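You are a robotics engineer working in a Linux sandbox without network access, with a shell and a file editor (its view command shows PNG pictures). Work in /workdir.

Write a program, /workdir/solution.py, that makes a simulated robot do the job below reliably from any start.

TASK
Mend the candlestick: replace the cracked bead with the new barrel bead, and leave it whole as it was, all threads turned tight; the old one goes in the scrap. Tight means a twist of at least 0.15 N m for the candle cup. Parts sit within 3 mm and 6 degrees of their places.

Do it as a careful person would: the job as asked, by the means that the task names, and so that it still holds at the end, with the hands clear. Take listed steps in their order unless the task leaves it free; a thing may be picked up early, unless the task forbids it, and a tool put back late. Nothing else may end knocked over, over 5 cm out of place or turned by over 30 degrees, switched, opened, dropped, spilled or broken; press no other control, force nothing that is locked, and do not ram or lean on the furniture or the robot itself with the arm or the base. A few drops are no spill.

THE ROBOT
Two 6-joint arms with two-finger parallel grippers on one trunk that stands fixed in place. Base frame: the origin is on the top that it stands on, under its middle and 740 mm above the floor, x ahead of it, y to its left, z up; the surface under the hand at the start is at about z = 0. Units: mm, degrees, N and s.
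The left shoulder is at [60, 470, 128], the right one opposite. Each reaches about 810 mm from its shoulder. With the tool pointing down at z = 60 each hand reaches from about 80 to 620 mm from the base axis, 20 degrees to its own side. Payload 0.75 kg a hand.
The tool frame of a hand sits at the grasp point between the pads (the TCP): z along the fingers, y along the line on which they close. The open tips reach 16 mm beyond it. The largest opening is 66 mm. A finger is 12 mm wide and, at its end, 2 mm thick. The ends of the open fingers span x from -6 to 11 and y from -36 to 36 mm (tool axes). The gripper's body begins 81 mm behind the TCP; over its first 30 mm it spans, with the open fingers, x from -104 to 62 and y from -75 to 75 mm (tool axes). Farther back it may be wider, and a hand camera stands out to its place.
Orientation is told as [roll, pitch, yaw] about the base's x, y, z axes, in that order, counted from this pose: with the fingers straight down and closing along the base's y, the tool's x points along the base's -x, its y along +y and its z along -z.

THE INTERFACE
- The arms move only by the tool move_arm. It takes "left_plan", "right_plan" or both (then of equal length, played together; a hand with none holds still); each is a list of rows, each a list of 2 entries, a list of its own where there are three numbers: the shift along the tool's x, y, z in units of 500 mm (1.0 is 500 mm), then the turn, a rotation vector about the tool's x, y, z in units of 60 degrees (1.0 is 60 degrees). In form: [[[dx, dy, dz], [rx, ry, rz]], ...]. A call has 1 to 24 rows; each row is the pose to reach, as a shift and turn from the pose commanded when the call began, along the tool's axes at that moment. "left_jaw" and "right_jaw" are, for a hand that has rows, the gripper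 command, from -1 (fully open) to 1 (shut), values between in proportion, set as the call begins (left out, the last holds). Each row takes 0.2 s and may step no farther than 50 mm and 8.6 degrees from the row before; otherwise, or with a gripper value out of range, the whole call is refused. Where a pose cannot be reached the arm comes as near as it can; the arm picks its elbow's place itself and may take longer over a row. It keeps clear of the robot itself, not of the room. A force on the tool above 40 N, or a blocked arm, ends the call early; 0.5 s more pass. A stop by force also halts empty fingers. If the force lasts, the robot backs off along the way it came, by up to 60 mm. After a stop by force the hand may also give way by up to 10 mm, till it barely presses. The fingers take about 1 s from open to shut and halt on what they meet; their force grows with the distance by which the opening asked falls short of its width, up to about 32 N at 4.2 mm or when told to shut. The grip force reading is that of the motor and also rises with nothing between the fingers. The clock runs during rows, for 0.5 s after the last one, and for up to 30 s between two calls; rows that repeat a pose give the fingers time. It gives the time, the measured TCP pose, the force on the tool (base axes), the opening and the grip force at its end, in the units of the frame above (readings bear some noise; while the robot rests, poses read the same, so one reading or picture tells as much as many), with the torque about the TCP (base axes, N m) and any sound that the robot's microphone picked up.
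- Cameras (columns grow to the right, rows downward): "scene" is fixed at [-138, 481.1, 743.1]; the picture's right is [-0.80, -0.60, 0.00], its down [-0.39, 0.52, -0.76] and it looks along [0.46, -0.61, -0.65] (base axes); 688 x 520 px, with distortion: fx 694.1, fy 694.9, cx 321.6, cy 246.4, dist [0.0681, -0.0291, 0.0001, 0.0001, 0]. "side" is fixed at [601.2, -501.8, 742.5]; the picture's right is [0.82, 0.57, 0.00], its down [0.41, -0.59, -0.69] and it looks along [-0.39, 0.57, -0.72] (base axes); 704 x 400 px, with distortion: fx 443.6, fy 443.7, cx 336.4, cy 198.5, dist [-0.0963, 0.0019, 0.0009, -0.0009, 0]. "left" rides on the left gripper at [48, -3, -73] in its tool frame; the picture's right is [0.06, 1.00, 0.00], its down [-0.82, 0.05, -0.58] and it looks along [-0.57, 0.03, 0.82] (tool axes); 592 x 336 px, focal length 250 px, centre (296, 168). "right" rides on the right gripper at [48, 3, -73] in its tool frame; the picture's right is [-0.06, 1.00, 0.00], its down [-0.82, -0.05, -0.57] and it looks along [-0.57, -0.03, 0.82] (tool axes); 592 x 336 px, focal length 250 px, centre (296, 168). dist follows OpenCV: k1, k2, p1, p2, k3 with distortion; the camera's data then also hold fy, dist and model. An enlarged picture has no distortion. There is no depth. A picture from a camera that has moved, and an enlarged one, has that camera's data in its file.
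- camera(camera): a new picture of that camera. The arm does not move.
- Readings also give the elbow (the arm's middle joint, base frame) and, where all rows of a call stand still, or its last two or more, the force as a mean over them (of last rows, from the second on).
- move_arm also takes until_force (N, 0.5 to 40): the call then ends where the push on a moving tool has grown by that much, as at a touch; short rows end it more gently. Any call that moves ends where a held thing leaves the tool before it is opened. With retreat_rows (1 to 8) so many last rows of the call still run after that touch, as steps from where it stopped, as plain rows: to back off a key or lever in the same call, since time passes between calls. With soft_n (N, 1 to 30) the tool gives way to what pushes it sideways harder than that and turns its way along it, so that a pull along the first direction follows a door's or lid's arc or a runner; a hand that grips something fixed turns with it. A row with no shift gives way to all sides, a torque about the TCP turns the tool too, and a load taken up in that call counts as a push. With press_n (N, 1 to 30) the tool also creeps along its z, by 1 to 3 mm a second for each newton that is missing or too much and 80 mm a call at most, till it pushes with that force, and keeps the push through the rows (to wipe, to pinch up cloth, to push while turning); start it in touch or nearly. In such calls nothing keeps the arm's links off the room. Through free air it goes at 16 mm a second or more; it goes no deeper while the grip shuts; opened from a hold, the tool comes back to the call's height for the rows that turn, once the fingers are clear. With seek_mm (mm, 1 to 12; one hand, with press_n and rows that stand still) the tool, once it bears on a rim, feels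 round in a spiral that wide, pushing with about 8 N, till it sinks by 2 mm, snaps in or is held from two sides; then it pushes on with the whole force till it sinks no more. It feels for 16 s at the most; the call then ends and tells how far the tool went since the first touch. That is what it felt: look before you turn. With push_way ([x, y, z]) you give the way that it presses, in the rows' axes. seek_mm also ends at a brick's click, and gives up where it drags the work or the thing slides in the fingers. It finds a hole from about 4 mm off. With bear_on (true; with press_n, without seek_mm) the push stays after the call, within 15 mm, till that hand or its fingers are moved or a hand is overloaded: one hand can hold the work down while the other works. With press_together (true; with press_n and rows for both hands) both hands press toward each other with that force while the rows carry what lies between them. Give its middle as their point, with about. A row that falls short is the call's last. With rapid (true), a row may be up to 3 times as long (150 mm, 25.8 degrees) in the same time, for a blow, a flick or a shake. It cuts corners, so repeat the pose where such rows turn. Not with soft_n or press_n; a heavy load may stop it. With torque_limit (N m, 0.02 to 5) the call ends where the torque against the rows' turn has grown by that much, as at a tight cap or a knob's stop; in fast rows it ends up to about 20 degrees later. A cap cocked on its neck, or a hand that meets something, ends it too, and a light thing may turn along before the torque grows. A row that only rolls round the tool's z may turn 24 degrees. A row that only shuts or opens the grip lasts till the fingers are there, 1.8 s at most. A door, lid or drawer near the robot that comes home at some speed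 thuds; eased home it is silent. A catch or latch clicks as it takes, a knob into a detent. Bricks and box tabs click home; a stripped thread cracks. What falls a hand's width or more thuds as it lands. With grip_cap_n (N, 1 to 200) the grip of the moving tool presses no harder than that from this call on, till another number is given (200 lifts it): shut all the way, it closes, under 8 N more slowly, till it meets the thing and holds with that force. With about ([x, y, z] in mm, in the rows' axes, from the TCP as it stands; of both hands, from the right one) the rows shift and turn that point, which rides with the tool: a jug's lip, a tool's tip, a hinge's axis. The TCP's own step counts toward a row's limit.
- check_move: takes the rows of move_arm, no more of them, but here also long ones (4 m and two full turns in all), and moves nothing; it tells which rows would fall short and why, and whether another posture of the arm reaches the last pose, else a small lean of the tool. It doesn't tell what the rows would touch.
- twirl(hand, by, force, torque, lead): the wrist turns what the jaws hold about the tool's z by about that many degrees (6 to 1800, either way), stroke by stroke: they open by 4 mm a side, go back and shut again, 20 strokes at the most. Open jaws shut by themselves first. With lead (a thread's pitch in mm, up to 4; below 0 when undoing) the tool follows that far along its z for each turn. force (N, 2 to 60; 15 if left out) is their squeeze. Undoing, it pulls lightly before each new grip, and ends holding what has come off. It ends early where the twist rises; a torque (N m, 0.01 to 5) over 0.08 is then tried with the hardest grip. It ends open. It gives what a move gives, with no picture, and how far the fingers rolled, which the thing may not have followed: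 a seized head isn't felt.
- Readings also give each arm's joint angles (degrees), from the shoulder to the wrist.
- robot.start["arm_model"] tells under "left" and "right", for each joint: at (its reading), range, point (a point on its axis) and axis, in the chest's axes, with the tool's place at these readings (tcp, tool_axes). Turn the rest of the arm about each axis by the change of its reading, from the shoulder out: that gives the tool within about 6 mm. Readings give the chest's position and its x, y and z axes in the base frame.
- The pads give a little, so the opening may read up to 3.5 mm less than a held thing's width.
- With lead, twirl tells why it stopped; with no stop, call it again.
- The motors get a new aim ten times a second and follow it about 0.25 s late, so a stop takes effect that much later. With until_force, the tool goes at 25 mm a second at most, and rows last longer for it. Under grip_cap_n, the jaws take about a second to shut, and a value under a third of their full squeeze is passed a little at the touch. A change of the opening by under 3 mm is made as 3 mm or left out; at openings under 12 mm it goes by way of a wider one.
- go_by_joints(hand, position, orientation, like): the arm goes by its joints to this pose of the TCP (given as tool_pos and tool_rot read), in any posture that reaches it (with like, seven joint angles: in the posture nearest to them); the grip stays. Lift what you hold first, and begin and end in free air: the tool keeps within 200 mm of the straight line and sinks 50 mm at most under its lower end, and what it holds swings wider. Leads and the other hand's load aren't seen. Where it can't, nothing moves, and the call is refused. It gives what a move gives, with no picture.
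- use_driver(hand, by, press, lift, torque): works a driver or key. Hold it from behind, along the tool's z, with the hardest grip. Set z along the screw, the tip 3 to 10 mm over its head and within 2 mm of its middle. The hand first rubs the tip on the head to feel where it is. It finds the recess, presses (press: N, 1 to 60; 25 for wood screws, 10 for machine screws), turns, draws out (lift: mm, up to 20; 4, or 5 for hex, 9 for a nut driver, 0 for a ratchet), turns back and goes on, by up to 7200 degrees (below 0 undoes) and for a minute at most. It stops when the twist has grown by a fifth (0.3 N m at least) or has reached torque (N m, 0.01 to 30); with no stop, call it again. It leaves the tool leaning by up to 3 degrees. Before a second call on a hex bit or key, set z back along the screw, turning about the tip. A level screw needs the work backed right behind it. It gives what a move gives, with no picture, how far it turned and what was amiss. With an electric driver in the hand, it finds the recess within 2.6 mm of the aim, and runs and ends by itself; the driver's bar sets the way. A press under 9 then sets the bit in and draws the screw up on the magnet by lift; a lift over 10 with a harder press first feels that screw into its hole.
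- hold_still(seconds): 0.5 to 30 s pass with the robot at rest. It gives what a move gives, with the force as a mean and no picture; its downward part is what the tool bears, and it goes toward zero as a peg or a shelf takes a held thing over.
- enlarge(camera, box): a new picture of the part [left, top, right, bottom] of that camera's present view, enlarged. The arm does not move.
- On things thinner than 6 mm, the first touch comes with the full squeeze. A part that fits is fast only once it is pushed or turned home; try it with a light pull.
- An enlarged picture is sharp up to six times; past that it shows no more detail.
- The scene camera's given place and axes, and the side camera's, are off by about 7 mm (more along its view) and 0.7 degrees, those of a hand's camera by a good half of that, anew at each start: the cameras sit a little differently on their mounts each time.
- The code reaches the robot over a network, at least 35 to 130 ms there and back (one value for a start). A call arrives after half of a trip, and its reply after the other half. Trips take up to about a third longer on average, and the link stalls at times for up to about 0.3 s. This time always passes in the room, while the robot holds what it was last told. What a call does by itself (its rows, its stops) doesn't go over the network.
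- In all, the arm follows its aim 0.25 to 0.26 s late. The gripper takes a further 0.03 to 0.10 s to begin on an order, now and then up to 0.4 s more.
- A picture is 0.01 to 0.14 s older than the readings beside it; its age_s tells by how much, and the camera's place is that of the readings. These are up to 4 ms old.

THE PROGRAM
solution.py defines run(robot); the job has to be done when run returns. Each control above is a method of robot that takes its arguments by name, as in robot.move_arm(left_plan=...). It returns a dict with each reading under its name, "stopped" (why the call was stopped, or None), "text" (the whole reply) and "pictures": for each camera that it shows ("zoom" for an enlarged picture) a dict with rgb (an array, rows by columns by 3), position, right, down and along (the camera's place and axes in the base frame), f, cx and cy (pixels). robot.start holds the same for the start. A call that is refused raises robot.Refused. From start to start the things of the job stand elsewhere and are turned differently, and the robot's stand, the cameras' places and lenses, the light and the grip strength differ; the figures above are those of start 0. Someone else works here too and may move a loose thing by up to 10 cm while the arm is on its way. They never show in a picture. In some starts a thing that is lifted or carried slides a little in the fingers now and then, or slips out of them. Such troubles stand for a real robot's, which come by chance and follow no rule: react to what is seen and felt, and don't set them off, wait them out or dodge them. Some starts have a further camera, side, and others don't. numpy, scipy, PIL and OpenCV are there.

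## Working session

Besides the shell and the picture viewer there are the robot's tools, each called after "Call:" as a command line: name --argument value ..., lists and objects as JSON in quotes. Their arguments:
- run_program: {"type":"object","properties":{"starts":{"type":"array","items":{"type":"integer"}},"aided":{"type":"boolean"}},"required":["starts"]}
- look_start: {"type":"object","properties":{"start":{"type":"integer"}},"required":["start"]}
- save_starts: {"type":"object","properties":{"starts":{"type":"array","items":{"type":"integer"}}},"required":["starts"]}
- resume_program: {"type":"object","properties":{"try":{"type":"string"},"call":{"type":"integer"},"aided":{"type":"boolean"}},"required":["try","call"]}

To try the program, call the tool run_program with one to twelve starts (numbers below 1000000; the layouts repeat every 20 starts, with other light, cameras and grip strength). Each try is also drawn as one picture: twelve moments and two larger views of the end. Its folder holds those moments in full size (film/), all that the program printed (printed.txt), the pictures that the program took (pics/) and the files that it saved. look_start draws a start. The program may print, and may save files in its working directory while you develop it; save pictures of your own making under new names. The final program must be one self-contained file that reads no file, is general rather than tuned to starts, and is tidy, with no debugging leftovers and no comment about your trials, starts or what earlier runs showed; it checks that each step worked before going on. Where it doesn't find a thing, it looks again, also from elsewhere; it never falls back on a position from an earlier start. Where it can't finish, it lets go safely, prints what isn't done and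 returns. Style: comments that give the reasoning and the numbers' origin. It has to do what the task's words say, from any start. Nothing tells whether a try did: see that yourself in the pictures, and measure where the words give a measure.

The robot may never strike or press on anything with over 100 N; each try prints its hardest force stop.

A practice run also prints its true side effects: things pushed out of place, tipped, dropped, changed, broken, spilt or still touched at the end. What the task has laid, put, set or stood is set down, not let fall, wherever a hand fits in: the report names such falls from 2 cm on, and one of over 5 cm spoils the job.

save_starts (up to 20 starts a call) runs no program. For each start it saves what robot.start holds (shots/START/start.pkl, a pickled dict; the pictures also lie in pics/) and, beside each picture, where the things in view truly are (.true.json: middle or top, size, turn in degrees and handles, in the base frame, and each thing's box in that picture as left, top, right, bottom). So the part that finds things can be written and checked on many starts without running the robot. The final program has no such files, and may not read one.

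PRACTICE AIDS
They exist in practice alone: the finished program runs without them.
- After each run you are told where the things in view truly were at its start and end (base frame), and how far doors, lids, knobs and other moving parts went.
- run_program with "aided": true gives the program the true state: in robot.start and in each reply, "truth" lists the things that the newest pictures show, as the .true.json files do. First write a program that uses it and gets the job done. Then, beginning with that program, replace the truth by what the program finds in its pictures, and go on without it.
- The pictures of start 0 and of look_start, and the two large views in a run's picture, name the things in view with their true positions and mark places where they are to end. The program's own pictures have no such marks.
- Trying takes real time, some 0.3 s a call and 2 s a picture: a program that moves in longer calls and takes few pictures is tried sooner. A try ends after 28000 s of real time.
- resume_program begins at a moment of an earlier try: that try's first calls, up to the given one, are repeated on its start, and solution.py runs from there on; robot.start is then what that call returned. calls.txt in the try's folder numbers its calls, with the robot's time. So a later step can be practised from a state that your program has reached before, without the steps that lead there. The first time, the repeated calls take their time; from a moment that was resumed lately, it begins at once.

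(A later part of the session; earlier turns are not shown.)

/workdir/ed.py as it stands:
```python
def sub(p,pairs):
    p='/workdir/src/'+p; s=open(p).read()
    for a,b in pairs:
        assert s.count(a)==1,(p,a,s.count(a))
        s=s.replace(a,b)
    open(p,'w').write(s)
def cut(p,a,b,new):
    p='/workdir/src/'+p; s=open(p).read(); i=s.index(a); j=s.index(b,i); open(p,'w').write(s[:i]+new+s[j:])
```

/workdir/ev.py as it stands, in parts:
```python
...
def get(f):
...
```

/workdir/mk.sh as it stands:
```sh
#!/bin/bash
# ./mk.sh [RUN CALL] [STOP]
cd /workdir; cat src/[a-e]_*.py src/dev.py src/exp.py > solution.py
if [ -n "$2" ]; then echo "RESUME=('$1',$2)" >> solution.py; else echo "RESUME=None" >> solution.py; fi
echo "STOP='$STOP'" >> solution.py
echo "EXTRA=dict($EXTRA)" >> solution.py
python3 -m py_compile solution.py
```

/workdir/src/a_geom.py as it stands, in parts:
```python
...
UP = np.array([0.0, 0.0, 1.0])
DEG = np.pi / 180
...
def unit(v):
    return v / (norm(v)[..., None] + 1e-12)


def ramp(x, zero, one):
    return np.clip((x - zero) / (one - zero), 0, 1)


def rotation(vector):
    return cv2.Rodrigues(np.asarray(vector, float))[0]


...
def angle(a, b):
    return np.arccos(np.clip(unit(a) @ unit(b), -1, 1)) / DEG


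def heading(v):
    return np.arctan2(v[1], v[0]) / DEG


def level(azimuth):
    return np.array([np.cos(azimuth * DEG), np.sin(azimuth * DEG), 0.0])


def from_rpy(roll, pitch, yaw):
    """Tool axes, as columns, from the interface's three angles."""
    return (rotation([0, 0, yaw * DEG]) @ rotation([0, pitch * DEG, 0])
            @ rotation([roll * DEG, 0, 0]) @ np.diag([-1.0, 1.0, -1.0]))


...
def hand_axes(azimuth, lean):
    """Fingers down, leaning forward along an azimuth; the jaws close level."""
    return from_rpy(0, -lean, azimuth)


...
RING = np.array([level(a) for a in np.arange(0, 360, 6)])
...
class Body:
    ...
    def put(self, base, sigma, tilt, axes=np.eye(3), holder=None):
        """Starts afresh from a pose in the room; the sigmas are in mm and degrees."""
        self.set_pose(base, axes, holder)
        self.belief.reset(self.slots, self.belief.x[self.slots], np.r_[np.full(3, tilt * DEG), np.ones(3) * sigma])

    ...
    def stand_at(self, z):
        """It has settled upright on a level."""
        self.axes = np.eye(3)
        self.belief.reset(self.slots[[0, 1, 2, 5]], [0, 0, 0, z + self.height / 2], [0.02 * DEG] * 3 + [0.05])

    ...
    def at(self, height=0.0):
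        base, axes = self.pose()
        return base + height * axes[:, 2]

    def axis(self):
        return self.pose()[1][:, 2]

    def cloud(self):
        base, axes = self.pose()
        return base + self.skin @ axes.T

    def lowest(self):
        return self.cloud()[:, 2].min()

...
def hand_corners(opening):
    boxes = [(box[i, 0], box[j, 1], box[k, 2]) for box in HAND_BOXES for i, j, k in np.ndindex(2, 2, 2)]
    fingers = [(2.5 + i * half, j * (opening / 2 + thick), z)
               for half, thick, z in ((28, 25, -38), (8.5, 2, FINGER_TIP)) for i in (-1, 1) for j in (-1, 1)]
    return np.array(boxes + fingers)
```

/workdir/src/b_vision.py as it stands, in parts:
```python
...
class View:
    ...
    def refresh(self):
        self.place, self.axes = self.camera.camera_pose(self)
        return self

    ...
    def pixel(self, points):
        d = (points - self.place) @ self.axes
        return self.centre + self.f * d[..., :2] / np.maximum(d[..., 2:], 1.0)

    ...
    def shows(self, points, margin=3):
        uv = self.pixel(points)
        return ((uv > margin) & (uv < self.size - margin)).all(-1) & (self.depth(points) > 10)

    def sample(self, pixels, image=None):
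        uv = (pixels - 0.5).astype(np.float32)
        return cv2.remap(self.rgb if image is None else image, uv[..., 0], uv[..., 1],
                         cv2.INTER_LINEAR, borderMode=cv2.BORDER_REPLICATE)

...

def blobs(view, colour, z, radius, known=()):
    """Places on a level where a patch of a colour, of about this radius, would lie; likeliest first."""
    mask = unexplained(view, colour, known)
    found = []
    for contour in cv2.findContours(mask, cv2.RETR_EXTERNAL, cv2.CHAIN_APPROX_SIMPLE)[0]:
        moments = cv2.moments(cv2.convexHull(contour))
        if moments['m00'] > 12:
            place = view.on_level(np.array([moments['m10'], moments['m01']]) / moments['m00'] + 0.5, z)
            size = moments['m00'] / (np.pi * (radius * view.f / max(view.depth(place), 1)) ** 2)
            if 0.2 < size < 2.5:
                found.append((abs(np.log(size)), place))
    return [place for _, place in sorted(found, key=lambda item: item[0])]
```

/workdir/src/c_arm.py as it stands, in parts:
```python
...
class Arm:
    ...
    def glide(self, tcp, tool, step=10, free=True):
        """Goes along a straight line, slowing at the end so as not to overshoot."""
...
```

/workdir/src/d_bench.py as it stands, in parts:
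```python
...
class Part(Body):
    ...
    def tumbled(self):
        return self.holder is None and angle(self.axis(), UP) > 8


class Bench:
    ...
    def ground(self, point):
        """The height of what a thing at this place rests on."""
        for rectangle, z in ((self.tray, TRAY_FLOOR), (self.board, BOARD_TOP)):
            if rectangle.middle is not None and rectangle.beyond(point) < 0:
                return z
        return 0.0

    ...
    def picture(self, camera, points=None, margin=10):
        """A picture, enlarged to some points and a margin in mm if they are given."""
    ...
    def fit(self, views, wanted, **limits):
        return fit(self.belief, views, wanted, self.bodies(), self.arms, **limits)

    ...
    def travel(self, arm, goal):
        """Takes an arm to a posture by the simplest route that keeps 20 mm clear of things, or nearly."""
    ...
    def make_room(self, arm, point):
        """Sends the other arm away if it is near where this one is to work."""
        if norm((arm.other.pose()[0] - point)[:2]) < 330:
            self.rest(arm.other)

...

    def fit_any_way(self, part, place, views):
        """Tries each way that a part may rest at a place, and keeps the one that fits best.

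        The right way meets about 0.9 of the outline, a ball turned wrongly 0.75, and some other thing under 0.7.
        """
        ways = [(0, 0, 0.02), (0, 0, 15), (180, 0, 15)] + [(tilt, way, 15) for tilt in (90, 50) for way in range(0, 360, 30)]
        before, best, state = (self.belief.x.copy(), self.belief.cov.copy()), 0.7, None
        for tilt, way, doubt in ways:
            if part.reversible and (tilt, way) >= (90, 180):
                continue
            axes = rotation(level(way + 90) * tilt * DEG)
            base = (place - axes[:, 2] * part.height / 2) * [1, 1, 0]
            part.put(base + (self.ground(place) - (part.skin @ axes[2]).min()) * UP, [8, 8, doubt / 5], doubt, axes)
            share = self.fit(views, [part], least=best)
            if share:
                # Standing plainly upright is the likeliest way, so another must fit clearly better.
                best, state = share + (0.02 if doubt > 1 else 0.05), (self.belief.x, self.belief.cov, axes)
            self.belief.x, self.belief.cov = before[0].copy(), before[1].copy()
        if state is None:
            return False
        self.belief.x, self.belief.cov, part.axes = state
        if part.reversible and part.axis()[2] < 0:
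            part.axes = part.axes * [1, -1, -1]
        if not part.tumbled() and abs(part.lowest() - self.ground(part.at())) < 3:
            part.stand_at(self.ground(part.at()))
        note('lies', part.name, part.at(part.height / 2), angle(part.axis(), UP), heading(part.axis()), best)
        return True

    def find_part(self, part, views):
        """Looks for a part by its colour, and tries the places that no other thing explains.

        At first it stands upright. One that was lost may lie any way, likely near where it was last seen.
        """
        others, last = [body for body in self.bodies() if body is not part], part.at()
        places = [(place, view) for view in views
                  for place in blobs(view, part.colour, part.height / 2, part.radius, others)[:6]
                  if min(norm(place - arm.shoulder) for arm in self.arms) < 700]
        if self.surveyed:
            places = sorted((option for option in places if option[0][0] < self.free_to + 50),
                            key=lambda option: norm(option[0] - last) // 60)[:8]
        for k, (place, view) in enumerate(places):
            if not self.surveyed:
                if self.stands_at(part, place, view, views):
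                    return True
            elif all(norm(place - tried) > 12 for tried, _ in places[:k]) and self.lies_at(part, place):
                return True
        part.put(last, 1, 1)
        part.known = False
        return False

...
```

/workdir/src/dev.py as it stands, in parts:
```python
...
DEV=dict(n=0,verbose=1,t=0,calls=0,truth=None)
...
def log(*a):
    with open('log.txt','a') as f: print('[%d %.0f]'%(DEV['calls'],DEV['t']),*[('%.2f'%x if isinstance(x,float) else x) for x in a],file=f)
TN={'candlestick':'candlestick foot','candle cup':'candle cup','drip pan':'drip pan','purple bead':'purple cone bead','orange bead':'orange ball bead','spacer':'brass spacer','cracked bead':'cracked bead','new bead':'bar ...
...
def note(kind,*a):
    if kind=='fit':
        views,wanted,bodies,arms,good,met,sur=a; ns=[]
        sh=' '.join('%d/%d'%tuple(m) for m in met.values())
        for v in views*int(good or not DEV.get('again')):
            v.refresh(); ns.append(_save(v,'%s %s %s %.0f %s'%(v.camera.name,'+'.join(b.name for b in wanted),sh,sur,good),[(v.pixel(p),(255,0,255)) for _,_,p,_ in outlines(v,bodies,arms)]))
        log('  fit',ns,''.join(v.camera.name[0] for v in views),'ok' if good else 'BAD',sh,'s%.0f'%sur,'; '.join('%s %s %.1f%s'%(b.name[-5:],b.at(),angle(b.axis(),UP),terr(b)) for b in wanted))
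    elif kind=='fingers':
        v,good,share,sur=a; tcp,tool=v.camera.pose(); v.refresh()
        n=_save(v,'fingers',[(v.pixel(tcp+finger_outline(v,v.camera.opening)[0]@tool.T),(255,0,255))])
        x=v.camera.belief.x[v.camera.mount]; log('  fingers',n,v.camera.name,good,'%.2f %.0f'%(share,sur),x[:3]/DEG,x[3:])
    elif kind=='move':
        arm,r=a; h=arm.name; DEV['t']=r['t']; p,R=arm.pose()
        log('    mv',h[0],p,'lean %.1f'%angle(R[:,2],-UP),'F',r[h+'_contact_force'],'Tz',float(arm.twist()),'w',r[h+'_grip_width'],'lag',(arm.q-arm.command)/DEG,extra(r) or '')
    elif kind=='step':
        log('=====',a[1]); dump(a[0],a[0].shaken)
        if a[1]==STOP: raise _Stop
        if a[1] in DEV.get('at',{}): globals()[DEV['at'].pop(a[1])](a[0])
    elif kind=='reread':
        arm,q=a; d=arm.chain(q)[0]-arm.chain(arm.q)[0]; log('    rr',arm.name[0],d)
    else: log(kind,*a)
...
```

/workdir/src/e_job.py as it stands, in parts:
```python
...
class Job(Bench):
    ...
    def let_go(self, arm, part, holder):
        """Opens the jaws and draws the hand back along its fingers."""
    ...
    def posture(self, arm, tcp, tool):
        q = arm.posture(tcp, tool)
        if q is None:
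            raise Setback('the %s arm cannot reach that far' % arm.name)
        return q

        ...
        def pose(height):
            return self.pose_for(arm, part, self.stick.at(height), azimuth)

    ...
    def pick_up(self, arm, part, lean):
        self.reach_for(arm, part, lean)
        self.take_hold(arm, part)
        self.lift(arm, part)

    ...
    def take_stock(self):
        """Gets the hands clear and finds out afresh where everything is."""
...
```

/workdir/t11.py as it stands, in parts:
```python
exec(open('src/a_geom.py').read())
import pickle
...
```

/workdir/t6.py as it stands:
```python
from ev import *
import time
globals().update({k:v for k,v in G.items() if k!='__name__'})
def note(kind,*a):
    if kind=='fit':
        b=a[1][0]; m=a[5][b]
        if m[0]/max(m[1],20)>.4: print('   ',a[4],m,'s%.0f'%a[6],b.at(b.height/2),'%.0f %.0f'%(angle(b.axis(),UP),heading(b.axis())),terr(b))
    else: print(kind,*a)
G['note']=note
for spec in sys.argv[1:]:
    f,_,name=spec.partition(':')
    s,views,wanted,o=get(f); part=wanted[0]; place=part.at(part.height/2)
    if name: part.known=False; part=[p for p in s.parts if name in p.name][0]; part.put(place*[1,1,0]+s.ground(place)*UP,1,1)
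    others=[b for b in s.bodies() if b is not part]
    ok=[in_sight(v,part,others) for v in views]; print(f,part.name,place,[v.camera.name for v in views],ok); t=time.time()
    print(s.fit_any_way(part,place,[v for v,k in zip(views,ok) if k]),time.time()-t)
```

View /workdir/v/m.png

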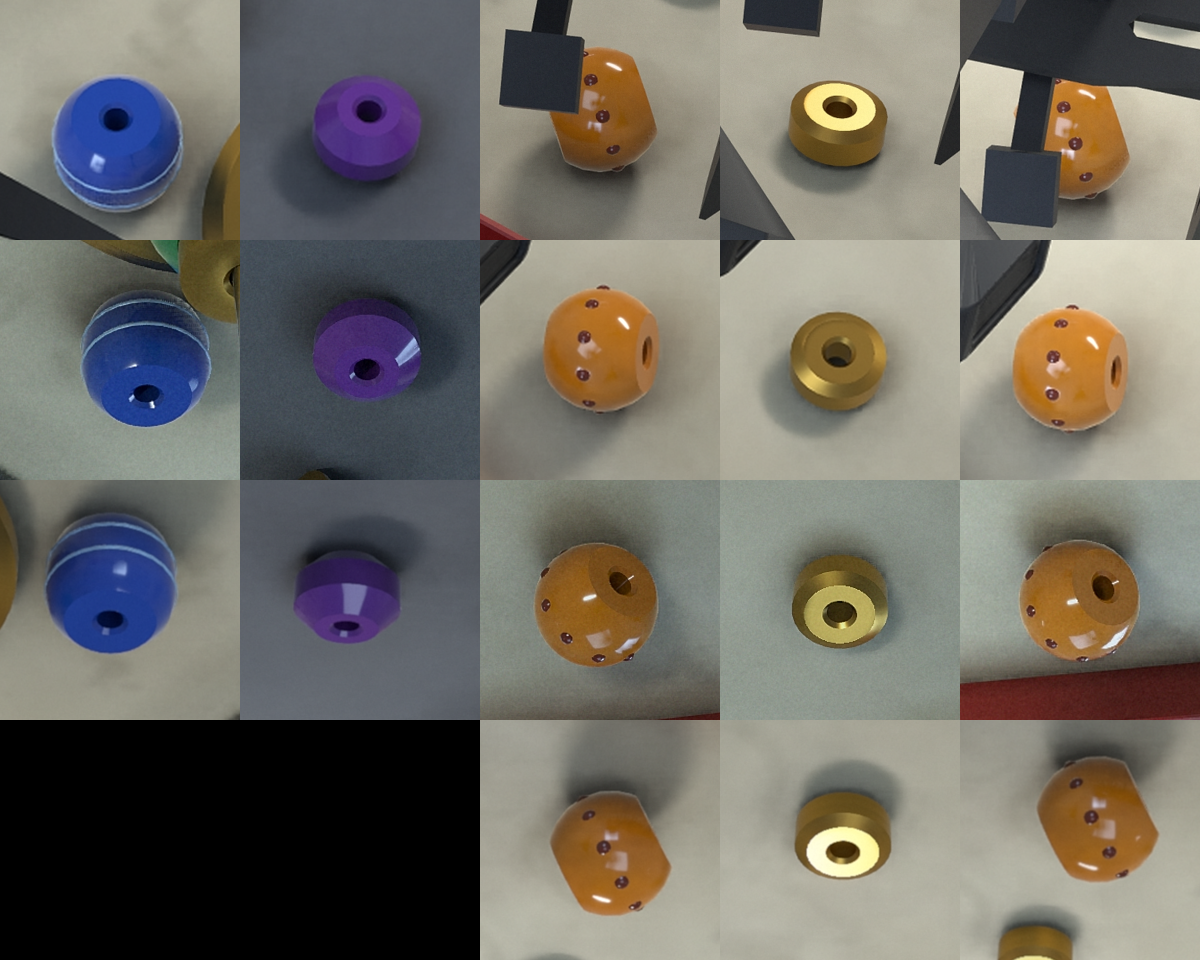

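```bash
cd /workdir && export OMP_NUM_THREADS=1 OPENBLAS_NUM_THREADS=1; python3 - <<'E'
from ed import *
sub('b_vision.py',[('''def blobs(view''','''def bore_marks(views, bead, axes):
    """From 0 to 1 for each of some axes: how plainly the pictures show a dark bore in the end that faces them."""
    middle, across = bead.at(bead.height / 2), unit(np.cross(axes, [0.6, 0.01, 0.8]))
    ring = across[:, None] * RING[::6, :1] + np.cross(axes, across)[:, None] * RING[::6, 1:2]
    marks = []
    for view in views:
        facing = axes @ unit(view.refresh().place - middle)
        end = middle + np.sign(facing)[:, None] * axes * bead.height / 2
        bore, face = (view.sample(view.pixel(end[:, None] + radius * ring)).max(2) + 4 for radius in (2.0, 6.5))
        marks.append(ramp(bore.mean(1) / np.percentile(face, 25, 1), 0.9, 0.4) * (abs(facing) > 0.3))
    return np.mean(marks, 0)


def blobs(view''')])
sub('a_geom.py',[('''def from_rpy(''','''def tipped(tilt, azimuth):
    """Axes whose z leans by some degrees towards an azimuth."""
    return rotation(level(azimuth + 90) * tilt * DEG)


def from_rpy(''')])
cut('d_bench.py','    def fit_any_way(self','    def find_part(self','''    def fit_any_way(self, part, place, views):
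        """Tries each way that a part may rest at a place, and keeps the one that fits best.

        The right way meets about 0.9 of the outline, and some other thing under 0.7. A bead's
        outline is nearly round, so the way is also judged by where its bore shows.
        """
        before, fits = (self.belief.x.copy(), self.belief.cov.copy()), []

        def attempt(axes, doubt):
            self.belief.x, self.belief.cov = before[0].copy(), before[1].copy()
            base = (place - axes[:, 2] * part.height / 2) * [1, 1, 0]
            part.put(base + (self.ground(place) - (part.skin @ axes[2]).min()) * UP, [8, 8, 3], doubt, axes)
            share = self.fit(views, [part], least=0.7)
            if share:
                marks = bore_marks(views, part, part.axis()[None])[0] if part.reversible else 0
                note('way', share, marks, angle(part.axis(), UP), heading(part.axis()))
                fits.append((share + 0.4 * marks, self.belief.x, self.belief.cov, axes))
            if fits:
                _, self.belief.x, self.belief.cov, part.axes = max(fits, key=lambda found: found[0])

        for way in [(0, 0), (180, 0)] + [(tilt, azimuth) for tilt in (90, 50) for azimuth in range(0, 360, 30)]:
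            if not (part.reversible and way >= (90, 180)):
                attempt(tipped(*way), 15)
        if fits and part.reversible:
            ways = np.array([tipped(tilt, azimuth) for tilt in range(0, 91, 3) for azimuth in range(0, 360, 4)])
            attempt(ways[bore_marks(views, part, ways[:, :, 2]).argmax()], 1.5)
            if part.axis()[2] < 0:
                part.axes = part.axes * [1, -1, -1]
        if fits and not part.tumbled() and abs(part.lowest() - self.ground(part.at())) < 3:
            part.stand_at(self.ground(part.at()))
        note('lies', part.name, bool(fits), part.at(part.height / 2), angle(part.axis(), UP), heading(part.axis()))
        return bool(fits)

''')
E
sed -i 's/        if m\[0\]\/max(m\[1\],20)>.4: print/        if 0: print/; s/    else: print(kind,\*a)/    else: print(kind,*[round(float(x),2) if isinstance(x,float) else x for x in a])/' t6.py
F=runs/031_start36/fits; python3 t6.py $F/032.pkl $F/014.pkl $F/020.pkl $F/028.pkl runs/029_start36/fits/431.pkl:orange | awk '/^way/{printf "%s/%s/%d ",$2,$3,$4; next}{print}'
```

```text
runs/031_start36/fits/032.pkl new bead [ 380.5 -100.7   15.0] ['side', 'right', 'left'] [np.True_, np.True_, np.True_]
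0.92/0.17981064/16 0.72/0.0/94 0.78/0.0/74 0.9/0.0/100 0.89/0.0/99 0.83/0.0/68 0.85/0.08749151/18 0.77/0.0/69 0.72/0.0/71 0.81/0.0/57 0.81/0.0/56 0.79/0.0/55 0.92/0.18929715/16 0.92/0.19406204/16 0.91/0.17486186/17 0.9/0.12424763/19 0.72/0.0/46 0.75/0.0/38 0.88/0.9330458/6 lies new bead True [375.8 -95.7  15.0] 0.0 0.0
True 9.541736602783203
runs/031_start36/fits/014.pkl purple bead [ 309.2 -317.9   16.0] ['side', 'right', 'left'] [np.True_, np.True_, np.True_]
0.78/0.9253011/6 0.75/0.0/137 0.79/0.9372204/6 0.77/0.9266961/6 0.8/0.9094685/5 0.78/0.92489463/6 0.73/0.0/35 0.78/0.0/34 0.75/0.0/38 0.79/0.9137786/5 0.81/0.91787386/5 0.76/0.97147465/7 lies purple bead True [ 305.7 -317.3   16.0] 0.0 0.0
True 5.751374244689941
runs/031_start36/fits/020.pkl orange bead [164.4 -85.4  13.5] ['scene', 'side', 'right', 'left'] [np.True_, np.True_, np.True_, np.True_]
0.73/0.0/8 0.9/0.2473743/106 0.9/0.28560498/108 0.73/0.0/93 0.72/0.0/28 0.73/0.0/24 0.73/0.04344231/16 0.72/0.0/14 0.73/0.0/35 0.73/0.0/48 0.73/0.0/45 0.9/0.26765338/71 0.91/0.17754617/73 0.9/0.15576053/73 0.71/0.0/95 0.73/0.0/17 0.9/0.28552744/72 lies orange bead True [166.6 -86.5  17.0] 71.85 -144.76
True 5.825476408004761
runs/031_start36/fits/028.pkl spacer [ 168.8 -179.5    6.0] ['scene', 'side', 'right', 'left'] [np.True_, np.True_, np.True_, np.True_]
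0.97/0.9534534/0 0.76/0.0/95 0.75/0.0/96 0.75/0.0/95 0.98/0.952988/0 0.98/0.95382583/0 0.97/0.9453522/1 0.97/0.954097/0 0.7/0.0/38 0.97/0.9545163/0 0.97/0.9529889/0 0.77/0.0/84 0.76/0.0/83 0.98/0.9496832/1 lies spacer True [ 169.3 -178.7    6.0] 0.0 0.0
True 5.572693824768066
runs/029_start36/fits/431.pkl orange bead [160.4 -90.9  20.0] ['scene', 'side', 'right', 'left'] [np.True_, np.True_, np.True_, np.True_]
0.75/0.0072293878/5 0.87/0.3280363/109 0.9/0.33293092/109 0.73/0.0/73 0.74/0.0/75 0.74/0.0/85 0.75/0.0/91 0.76/0.0/18 0.76/0.0/15 0.73/0.0/73 0.76/0.0/74 0.71/0.0065763295/44 0.71/0.0/44 0.88/0.3336957/70 0.88/0.33576632/70 0.89/0.33462155/70 0.74/0.0/54 0.74/0.0/20 0.9/0.3419913/71 lies orange bead True [165.5 -87.0  17.2] 70.56 -146.54
True 5.122632265090942
```

```bash
cd /workdir && export OMP_NUM_THREADS=1 OPENBLAS_NUM_THREADS=1; python3 - <<'E'
from ed import *
sub('b_vision.py',[("        end = middle + np.sign(facing)[:, None] * axes * bead.height / 2\n","        end = middle + np.sign(facing)[:, None] * axes * (bead.height / 2 - 1)      # behind the chamfer\n")])
sub('d_bench.py',[("if fits and not part.tumbled() and abs","if fits and angle(part.axis(), UP) < 12 and abs")])
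sub('dev.py',[("        if a[1] in DEV.get('at',{}): globals()[DEV['at'].pop(a[1])](a[0])\n","        if DEV.get('at',{}).get(a[1]): globals()[DEV['at'][a[1]].pop(0)](a[0])\n")])
E
cat > src/exp.py <<'E'
def nop(job): pass
def lay(job,part,turn,high=54):
    arm=job.right
    home=part.at(); job.make_room(arm,home); job.pick_up(arm,part,-32)
    tcp,tool=arm.pose(); cloud=(part.cloud()-tcp)@tool
    axes=hand_axes(heading(home-arm.shoulder)+turn,high)
    low=min((cloud@axes[2]).min(),(hand_corners(part.width)@axes[2]).min()-8)
    goal=home-axes@part.grip_point*[1,1,0]-low*UP+UP
    job.travel(arm,job.posture(arm,goal+35*UP,axes)); arm.glide(goal,axes,step=6)
    log('drop',part.name,part.lowest(),angle(part.axis(),UP))
    job.let_go(arm,part,None); job.picture(arm); job.picture(job.fixed[0])
    log('truth',[(t['name'],t['centre'],t['tilt']) for t in DEV['truth'] if t['name']==TN[part.name] and 'centre' in t])
    part.known=False; job.take_stock()
def lay_new(job): lay(job,job.new_bead,30,50)
def mv_tray(job): job.tray.middle=job.tray.middle+[60,70,0]
def mv_bead(job): job.belief.x[job.new_bead.slots[3:]]+=[-10,85,0]
def mv_stick(job): job.belief.x[job.stick.slots[3:]]+=[10,60,0]
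def mv_orange(job): job.belief.x[job.upper_parts[2].slots[3:]]+=[12,14,0]
E
F=runs/031_start36/fits; python3 t6.py $F/032.pkl $F/014.pkl | grep -B1 ^lies;  STOP='put on the purple bead' EXTRA="at={'put the cracked bead in the scrap':['mv_tray'],'put on the new bead':['mv_bead','nop','lay_new'],'put on the spacer':['mv_stick'],'put on the orange bead':['mv_orange']}" ./mk.sh 027_start36 175
```

```text
way 0.87 1.0 4.49 -147.75
lies new bead True [375.8 -95.7  15.0] 0.0 0.0
--
way 0.79 0.95633584 3.71 161.15
lies purple bead True [ 305.7 -317.3   16.0] 0.0 0.0
```

Call:
resume_program --try "027_start36" --call 175 --aided true

```text
start 36: the program ran to its end; ended at 405 s after 78 calls; force stops 0; side effects: none; picture: runs/032_start36/film.png
truly, at the start (base frame, mm): green ball bead middle [305.0, -140.0, 46.0], turned -90.0 degrees; brass spacer middle [305.0, -140.0, 68.0], turned -90.0 degrees; barrel bead middle [374.0, -94.0, 15.0], turned 59.0 degrees; brass spacer middle [305.0, -140.0, 110.0], turned -90.0 degrees; orange ball bead middle [305.0, -140.0, 129.0], turned -90.0 degrees; purple cone bead middle [305.0, -140.0, 153.0], turned -90.0 degrees; drip pan middle [305.0, -140.0, 170.0], turned -90.0 degrees; candle cup middle [305.0, -140.0, 188.0], turned -90.0 degrees; cracked bead middle [305.0, -140.0, 89.0], turned -90.0 degrees; scrap top [198.0, 12.0, 4.0], turned 171.0 degrees; candlestick foot middle [305.0, -140.0, 88.0], turned -90.0 degrees; round stone middle [253.0, 460.0, 14.0], turned -90.0 degrees; square stone middle [253.0, 402.0, 13.0], turned -101.0 degrees; jewel box lid middle [375.0, 460.0, 23.0], turned -90.0 degrees; bead board middle [300.0, -355.0, 3.0], turned -90.0 degrees; square stone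 middle [193.0, 460.0, 13.0], turned -73.0 degrees
truly, at the end (base frame, mm): green ball bead middle [305.0, -140.0, 46.0], turned -90.0 degrees; brass spacer middle [305.0, -140.0, 68.0], turned -90.0 degrees; barrel bead middle [225.0, -297.0, 23.0], turned -16.0 degrees; brass spacer middle [162.0, -164.0, 6.0], turned -74.0 degrees; orange ball bead middle [162.0, -92.0, 14.0], turned -68.0 degrees; purple cone bead middle [309.0, -296.0, 16.0], turned -109.0 degrees; drip pan middle [381.0, -381.0, 13.0], turned -128.0 degrees; candle cup middle [378.0, -296.0, 26.0], turned -6.0 degrees; cracked bead middle [196.0, 10.0, 19.0], turned -69.0 degrees; scrap top [198.0, 12.0, 4.0], turned 171.0 degrees; bead board middle [300.0, -355.0, 3.0], turned -90.0 degrees; candlestick foot middle [305.0, -140.0, 88.0], turned -90.0 degrees; oval stone middle [193.0, 402.0, 14.0], turned -112.0 degrees; square stone middle [193.0, 460.0, 13.0], turned -73.0 degrees; scrap tray middle [198.0, 12.0, 11.0], turned 171.0 degrees; stone board middle [223.0, 460.0, 3.0], turned -90.0 degrees
Setback in "put the cracked bead in the scrap": the scrap tray is not where it was
Setback in "put on the new bead": the new bead is not where it was
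FAILED Setback('the right arm was stopped: out of reach')
```

```bash
cd /workdir && ls && wc -l src/*.py && cat mk.sh lg.sh && tail -n 40 runs/032_start36/log.txt | cut -c1-220
```

```text
__pycache__
bad
e.py
e_old1.py
ed.py
ev.py
fit005.pkl
fit005b.pkl
kin.py
lg.sh
lib0.py
mk.sh
mont.py
pics
runs
sc.sh
shots
solution.py
src
src_bak_021
src_bak_027
src_old
start0
t1.py
t10.py
t11.py
t12.py
t2.py
t3.py
t4.py
t5.py
t5b.py
t6.py
t7.py
t8.py
tl.py
tplan.py
v
vis0.py
   264 src/a_geom.py
   368 src/b_vision.py
    72 src/b_wplan.py
   292 src/c_arm.py
   367 src/d_bench.py
    99 src/dev.py
   621 src/e_job.py
    18 src/exp.py
  2101 total
#!/bin/bash
# ./mk.sh [RUN CALL] [STOP]
cd /workdir; cat src/[a-e]_*.py src/dev.py src/exp.py > solution.py
if [ -n "$2" ]; then echo "RESUME=('$1',$2)" >> solution.py; else echo "RESUME=None" >> solution.py; fi
echo "STOP='$STOP'" >> solution.py
echo "EXTRA=dict($EXTRA)" >> solution.py
python3 -m py_compile solution.py
#!/bin/bash
# ./lg.sh RUN [pattern to drop]
grep -v "${2:-    rr\|    mv\| route }" /workdir/runs/$1*/log.txt | cut -c1-${W:-170}
[250 403]     mv r [ 226.6 -302.7   33.8] lean 49.9 F [1.3, -1.1, 2.0] Tz -0.04 w 34.30 lag [ 0.4 -0.2  0.3  0.6 -0.6  0.0] 
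[250 403] drop new bead 7.65 81.24
[251 404]     mv r [ 223.6 -302.2   32.9] lean 49.9 F [-1.4, 1.6, 0.9] Tz 0.01 w 52.10 lag [ 0.4  0.1  0.4 -0.2 -0.2  0.1] 
[252 405]     mv r [ 222.5 -307.8   37.7] lean 49.8 F [2.3, 1.9, -3.1] Tz 0.06 w 52.10 lag [ 12.8  10.4   0.9  17.4  -9.2 -11.4] ["right hand out of reach, approached as far as the arm can: row 2 (row 2: the arm would me
[253 405]     mv r [ 221.3 -308.3   37.3] lean 49.6 F [-1.2, -0.4, -0.7] Tz 0.05 w 52.10 lag [ 0.2  0.1  0.5 -0.6 -0.3  0.3] 
[253 405] Traceback (most recent call last):
  File "solution.py", line 2080, in run
    Job=once; _run(robot)
              ~~~~^^^^^^^
  File "solution.py", line 1980, in run
    job.work()
    ~~~~~~~~^^
  File "solution.py", line 1938, in work
    note('step', self, name)
    ~~~~^^^^^^^^^^^^^^^^^^^^
  File "solution.py", line 2022, in note
    if DEV.get('at',{}).get(a[1]): globals()[DEV['at'][a[1]].pop(0)](a[0])
                                   ~~~~~~~~~~~~~~~~~~~~~~~~~~~~~~~~~^^^^^^
  File "solution.py", line 2097, in lay_new
    def lay_new(job): lay(job,job.new_bead,30,50)
                      ~~~^^^^^^^^^^^^^^^^^^^^^^^^
  File "solution.py", line 2094, in lay
    job.let_go(arm,part,None); job.picture(arm); job.picture(job.fixed[0])
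    ~~~~~~~~~~^^^^^^^^^^^^^^^
  File "solution.py", line 1593, in let_go
    arm.shift(-HOVER * arm.pose()[1][:, 2], step=8)
    ~~~~~~~~~^^^^^^^^^^^^^^^^^^^^^^^^^^^^^^^^^^^^^^
  File "solution.py", line 964, in shift
    self.glide(tcp + by, tool, **options)
    ~~~~~~~~~~^^^^^^^^^^^^^^^^^^^^^^^^^^^
  File "solution.py", line 960, in glide
    self.follow(path[1:], free)
    ~~~~~~~~~~~^^^^^^^^^^^^^^^^
  File "solution.py", line 923, in follow
    self.send(self.paced(commands + commands[-1:]))
    ~~~~~~~~~^^^^^^^^^^^^^^^^^^^^^^^^^^^^^^^^^^^^^^
  File "solution.py", line 913, in send
    raise Setback('the %s arm was stopped: %s' % (self.name, reply['stopped'] or 'out of reach'))
<run_path>.Setback: the right arm was stopped: out of reach
```

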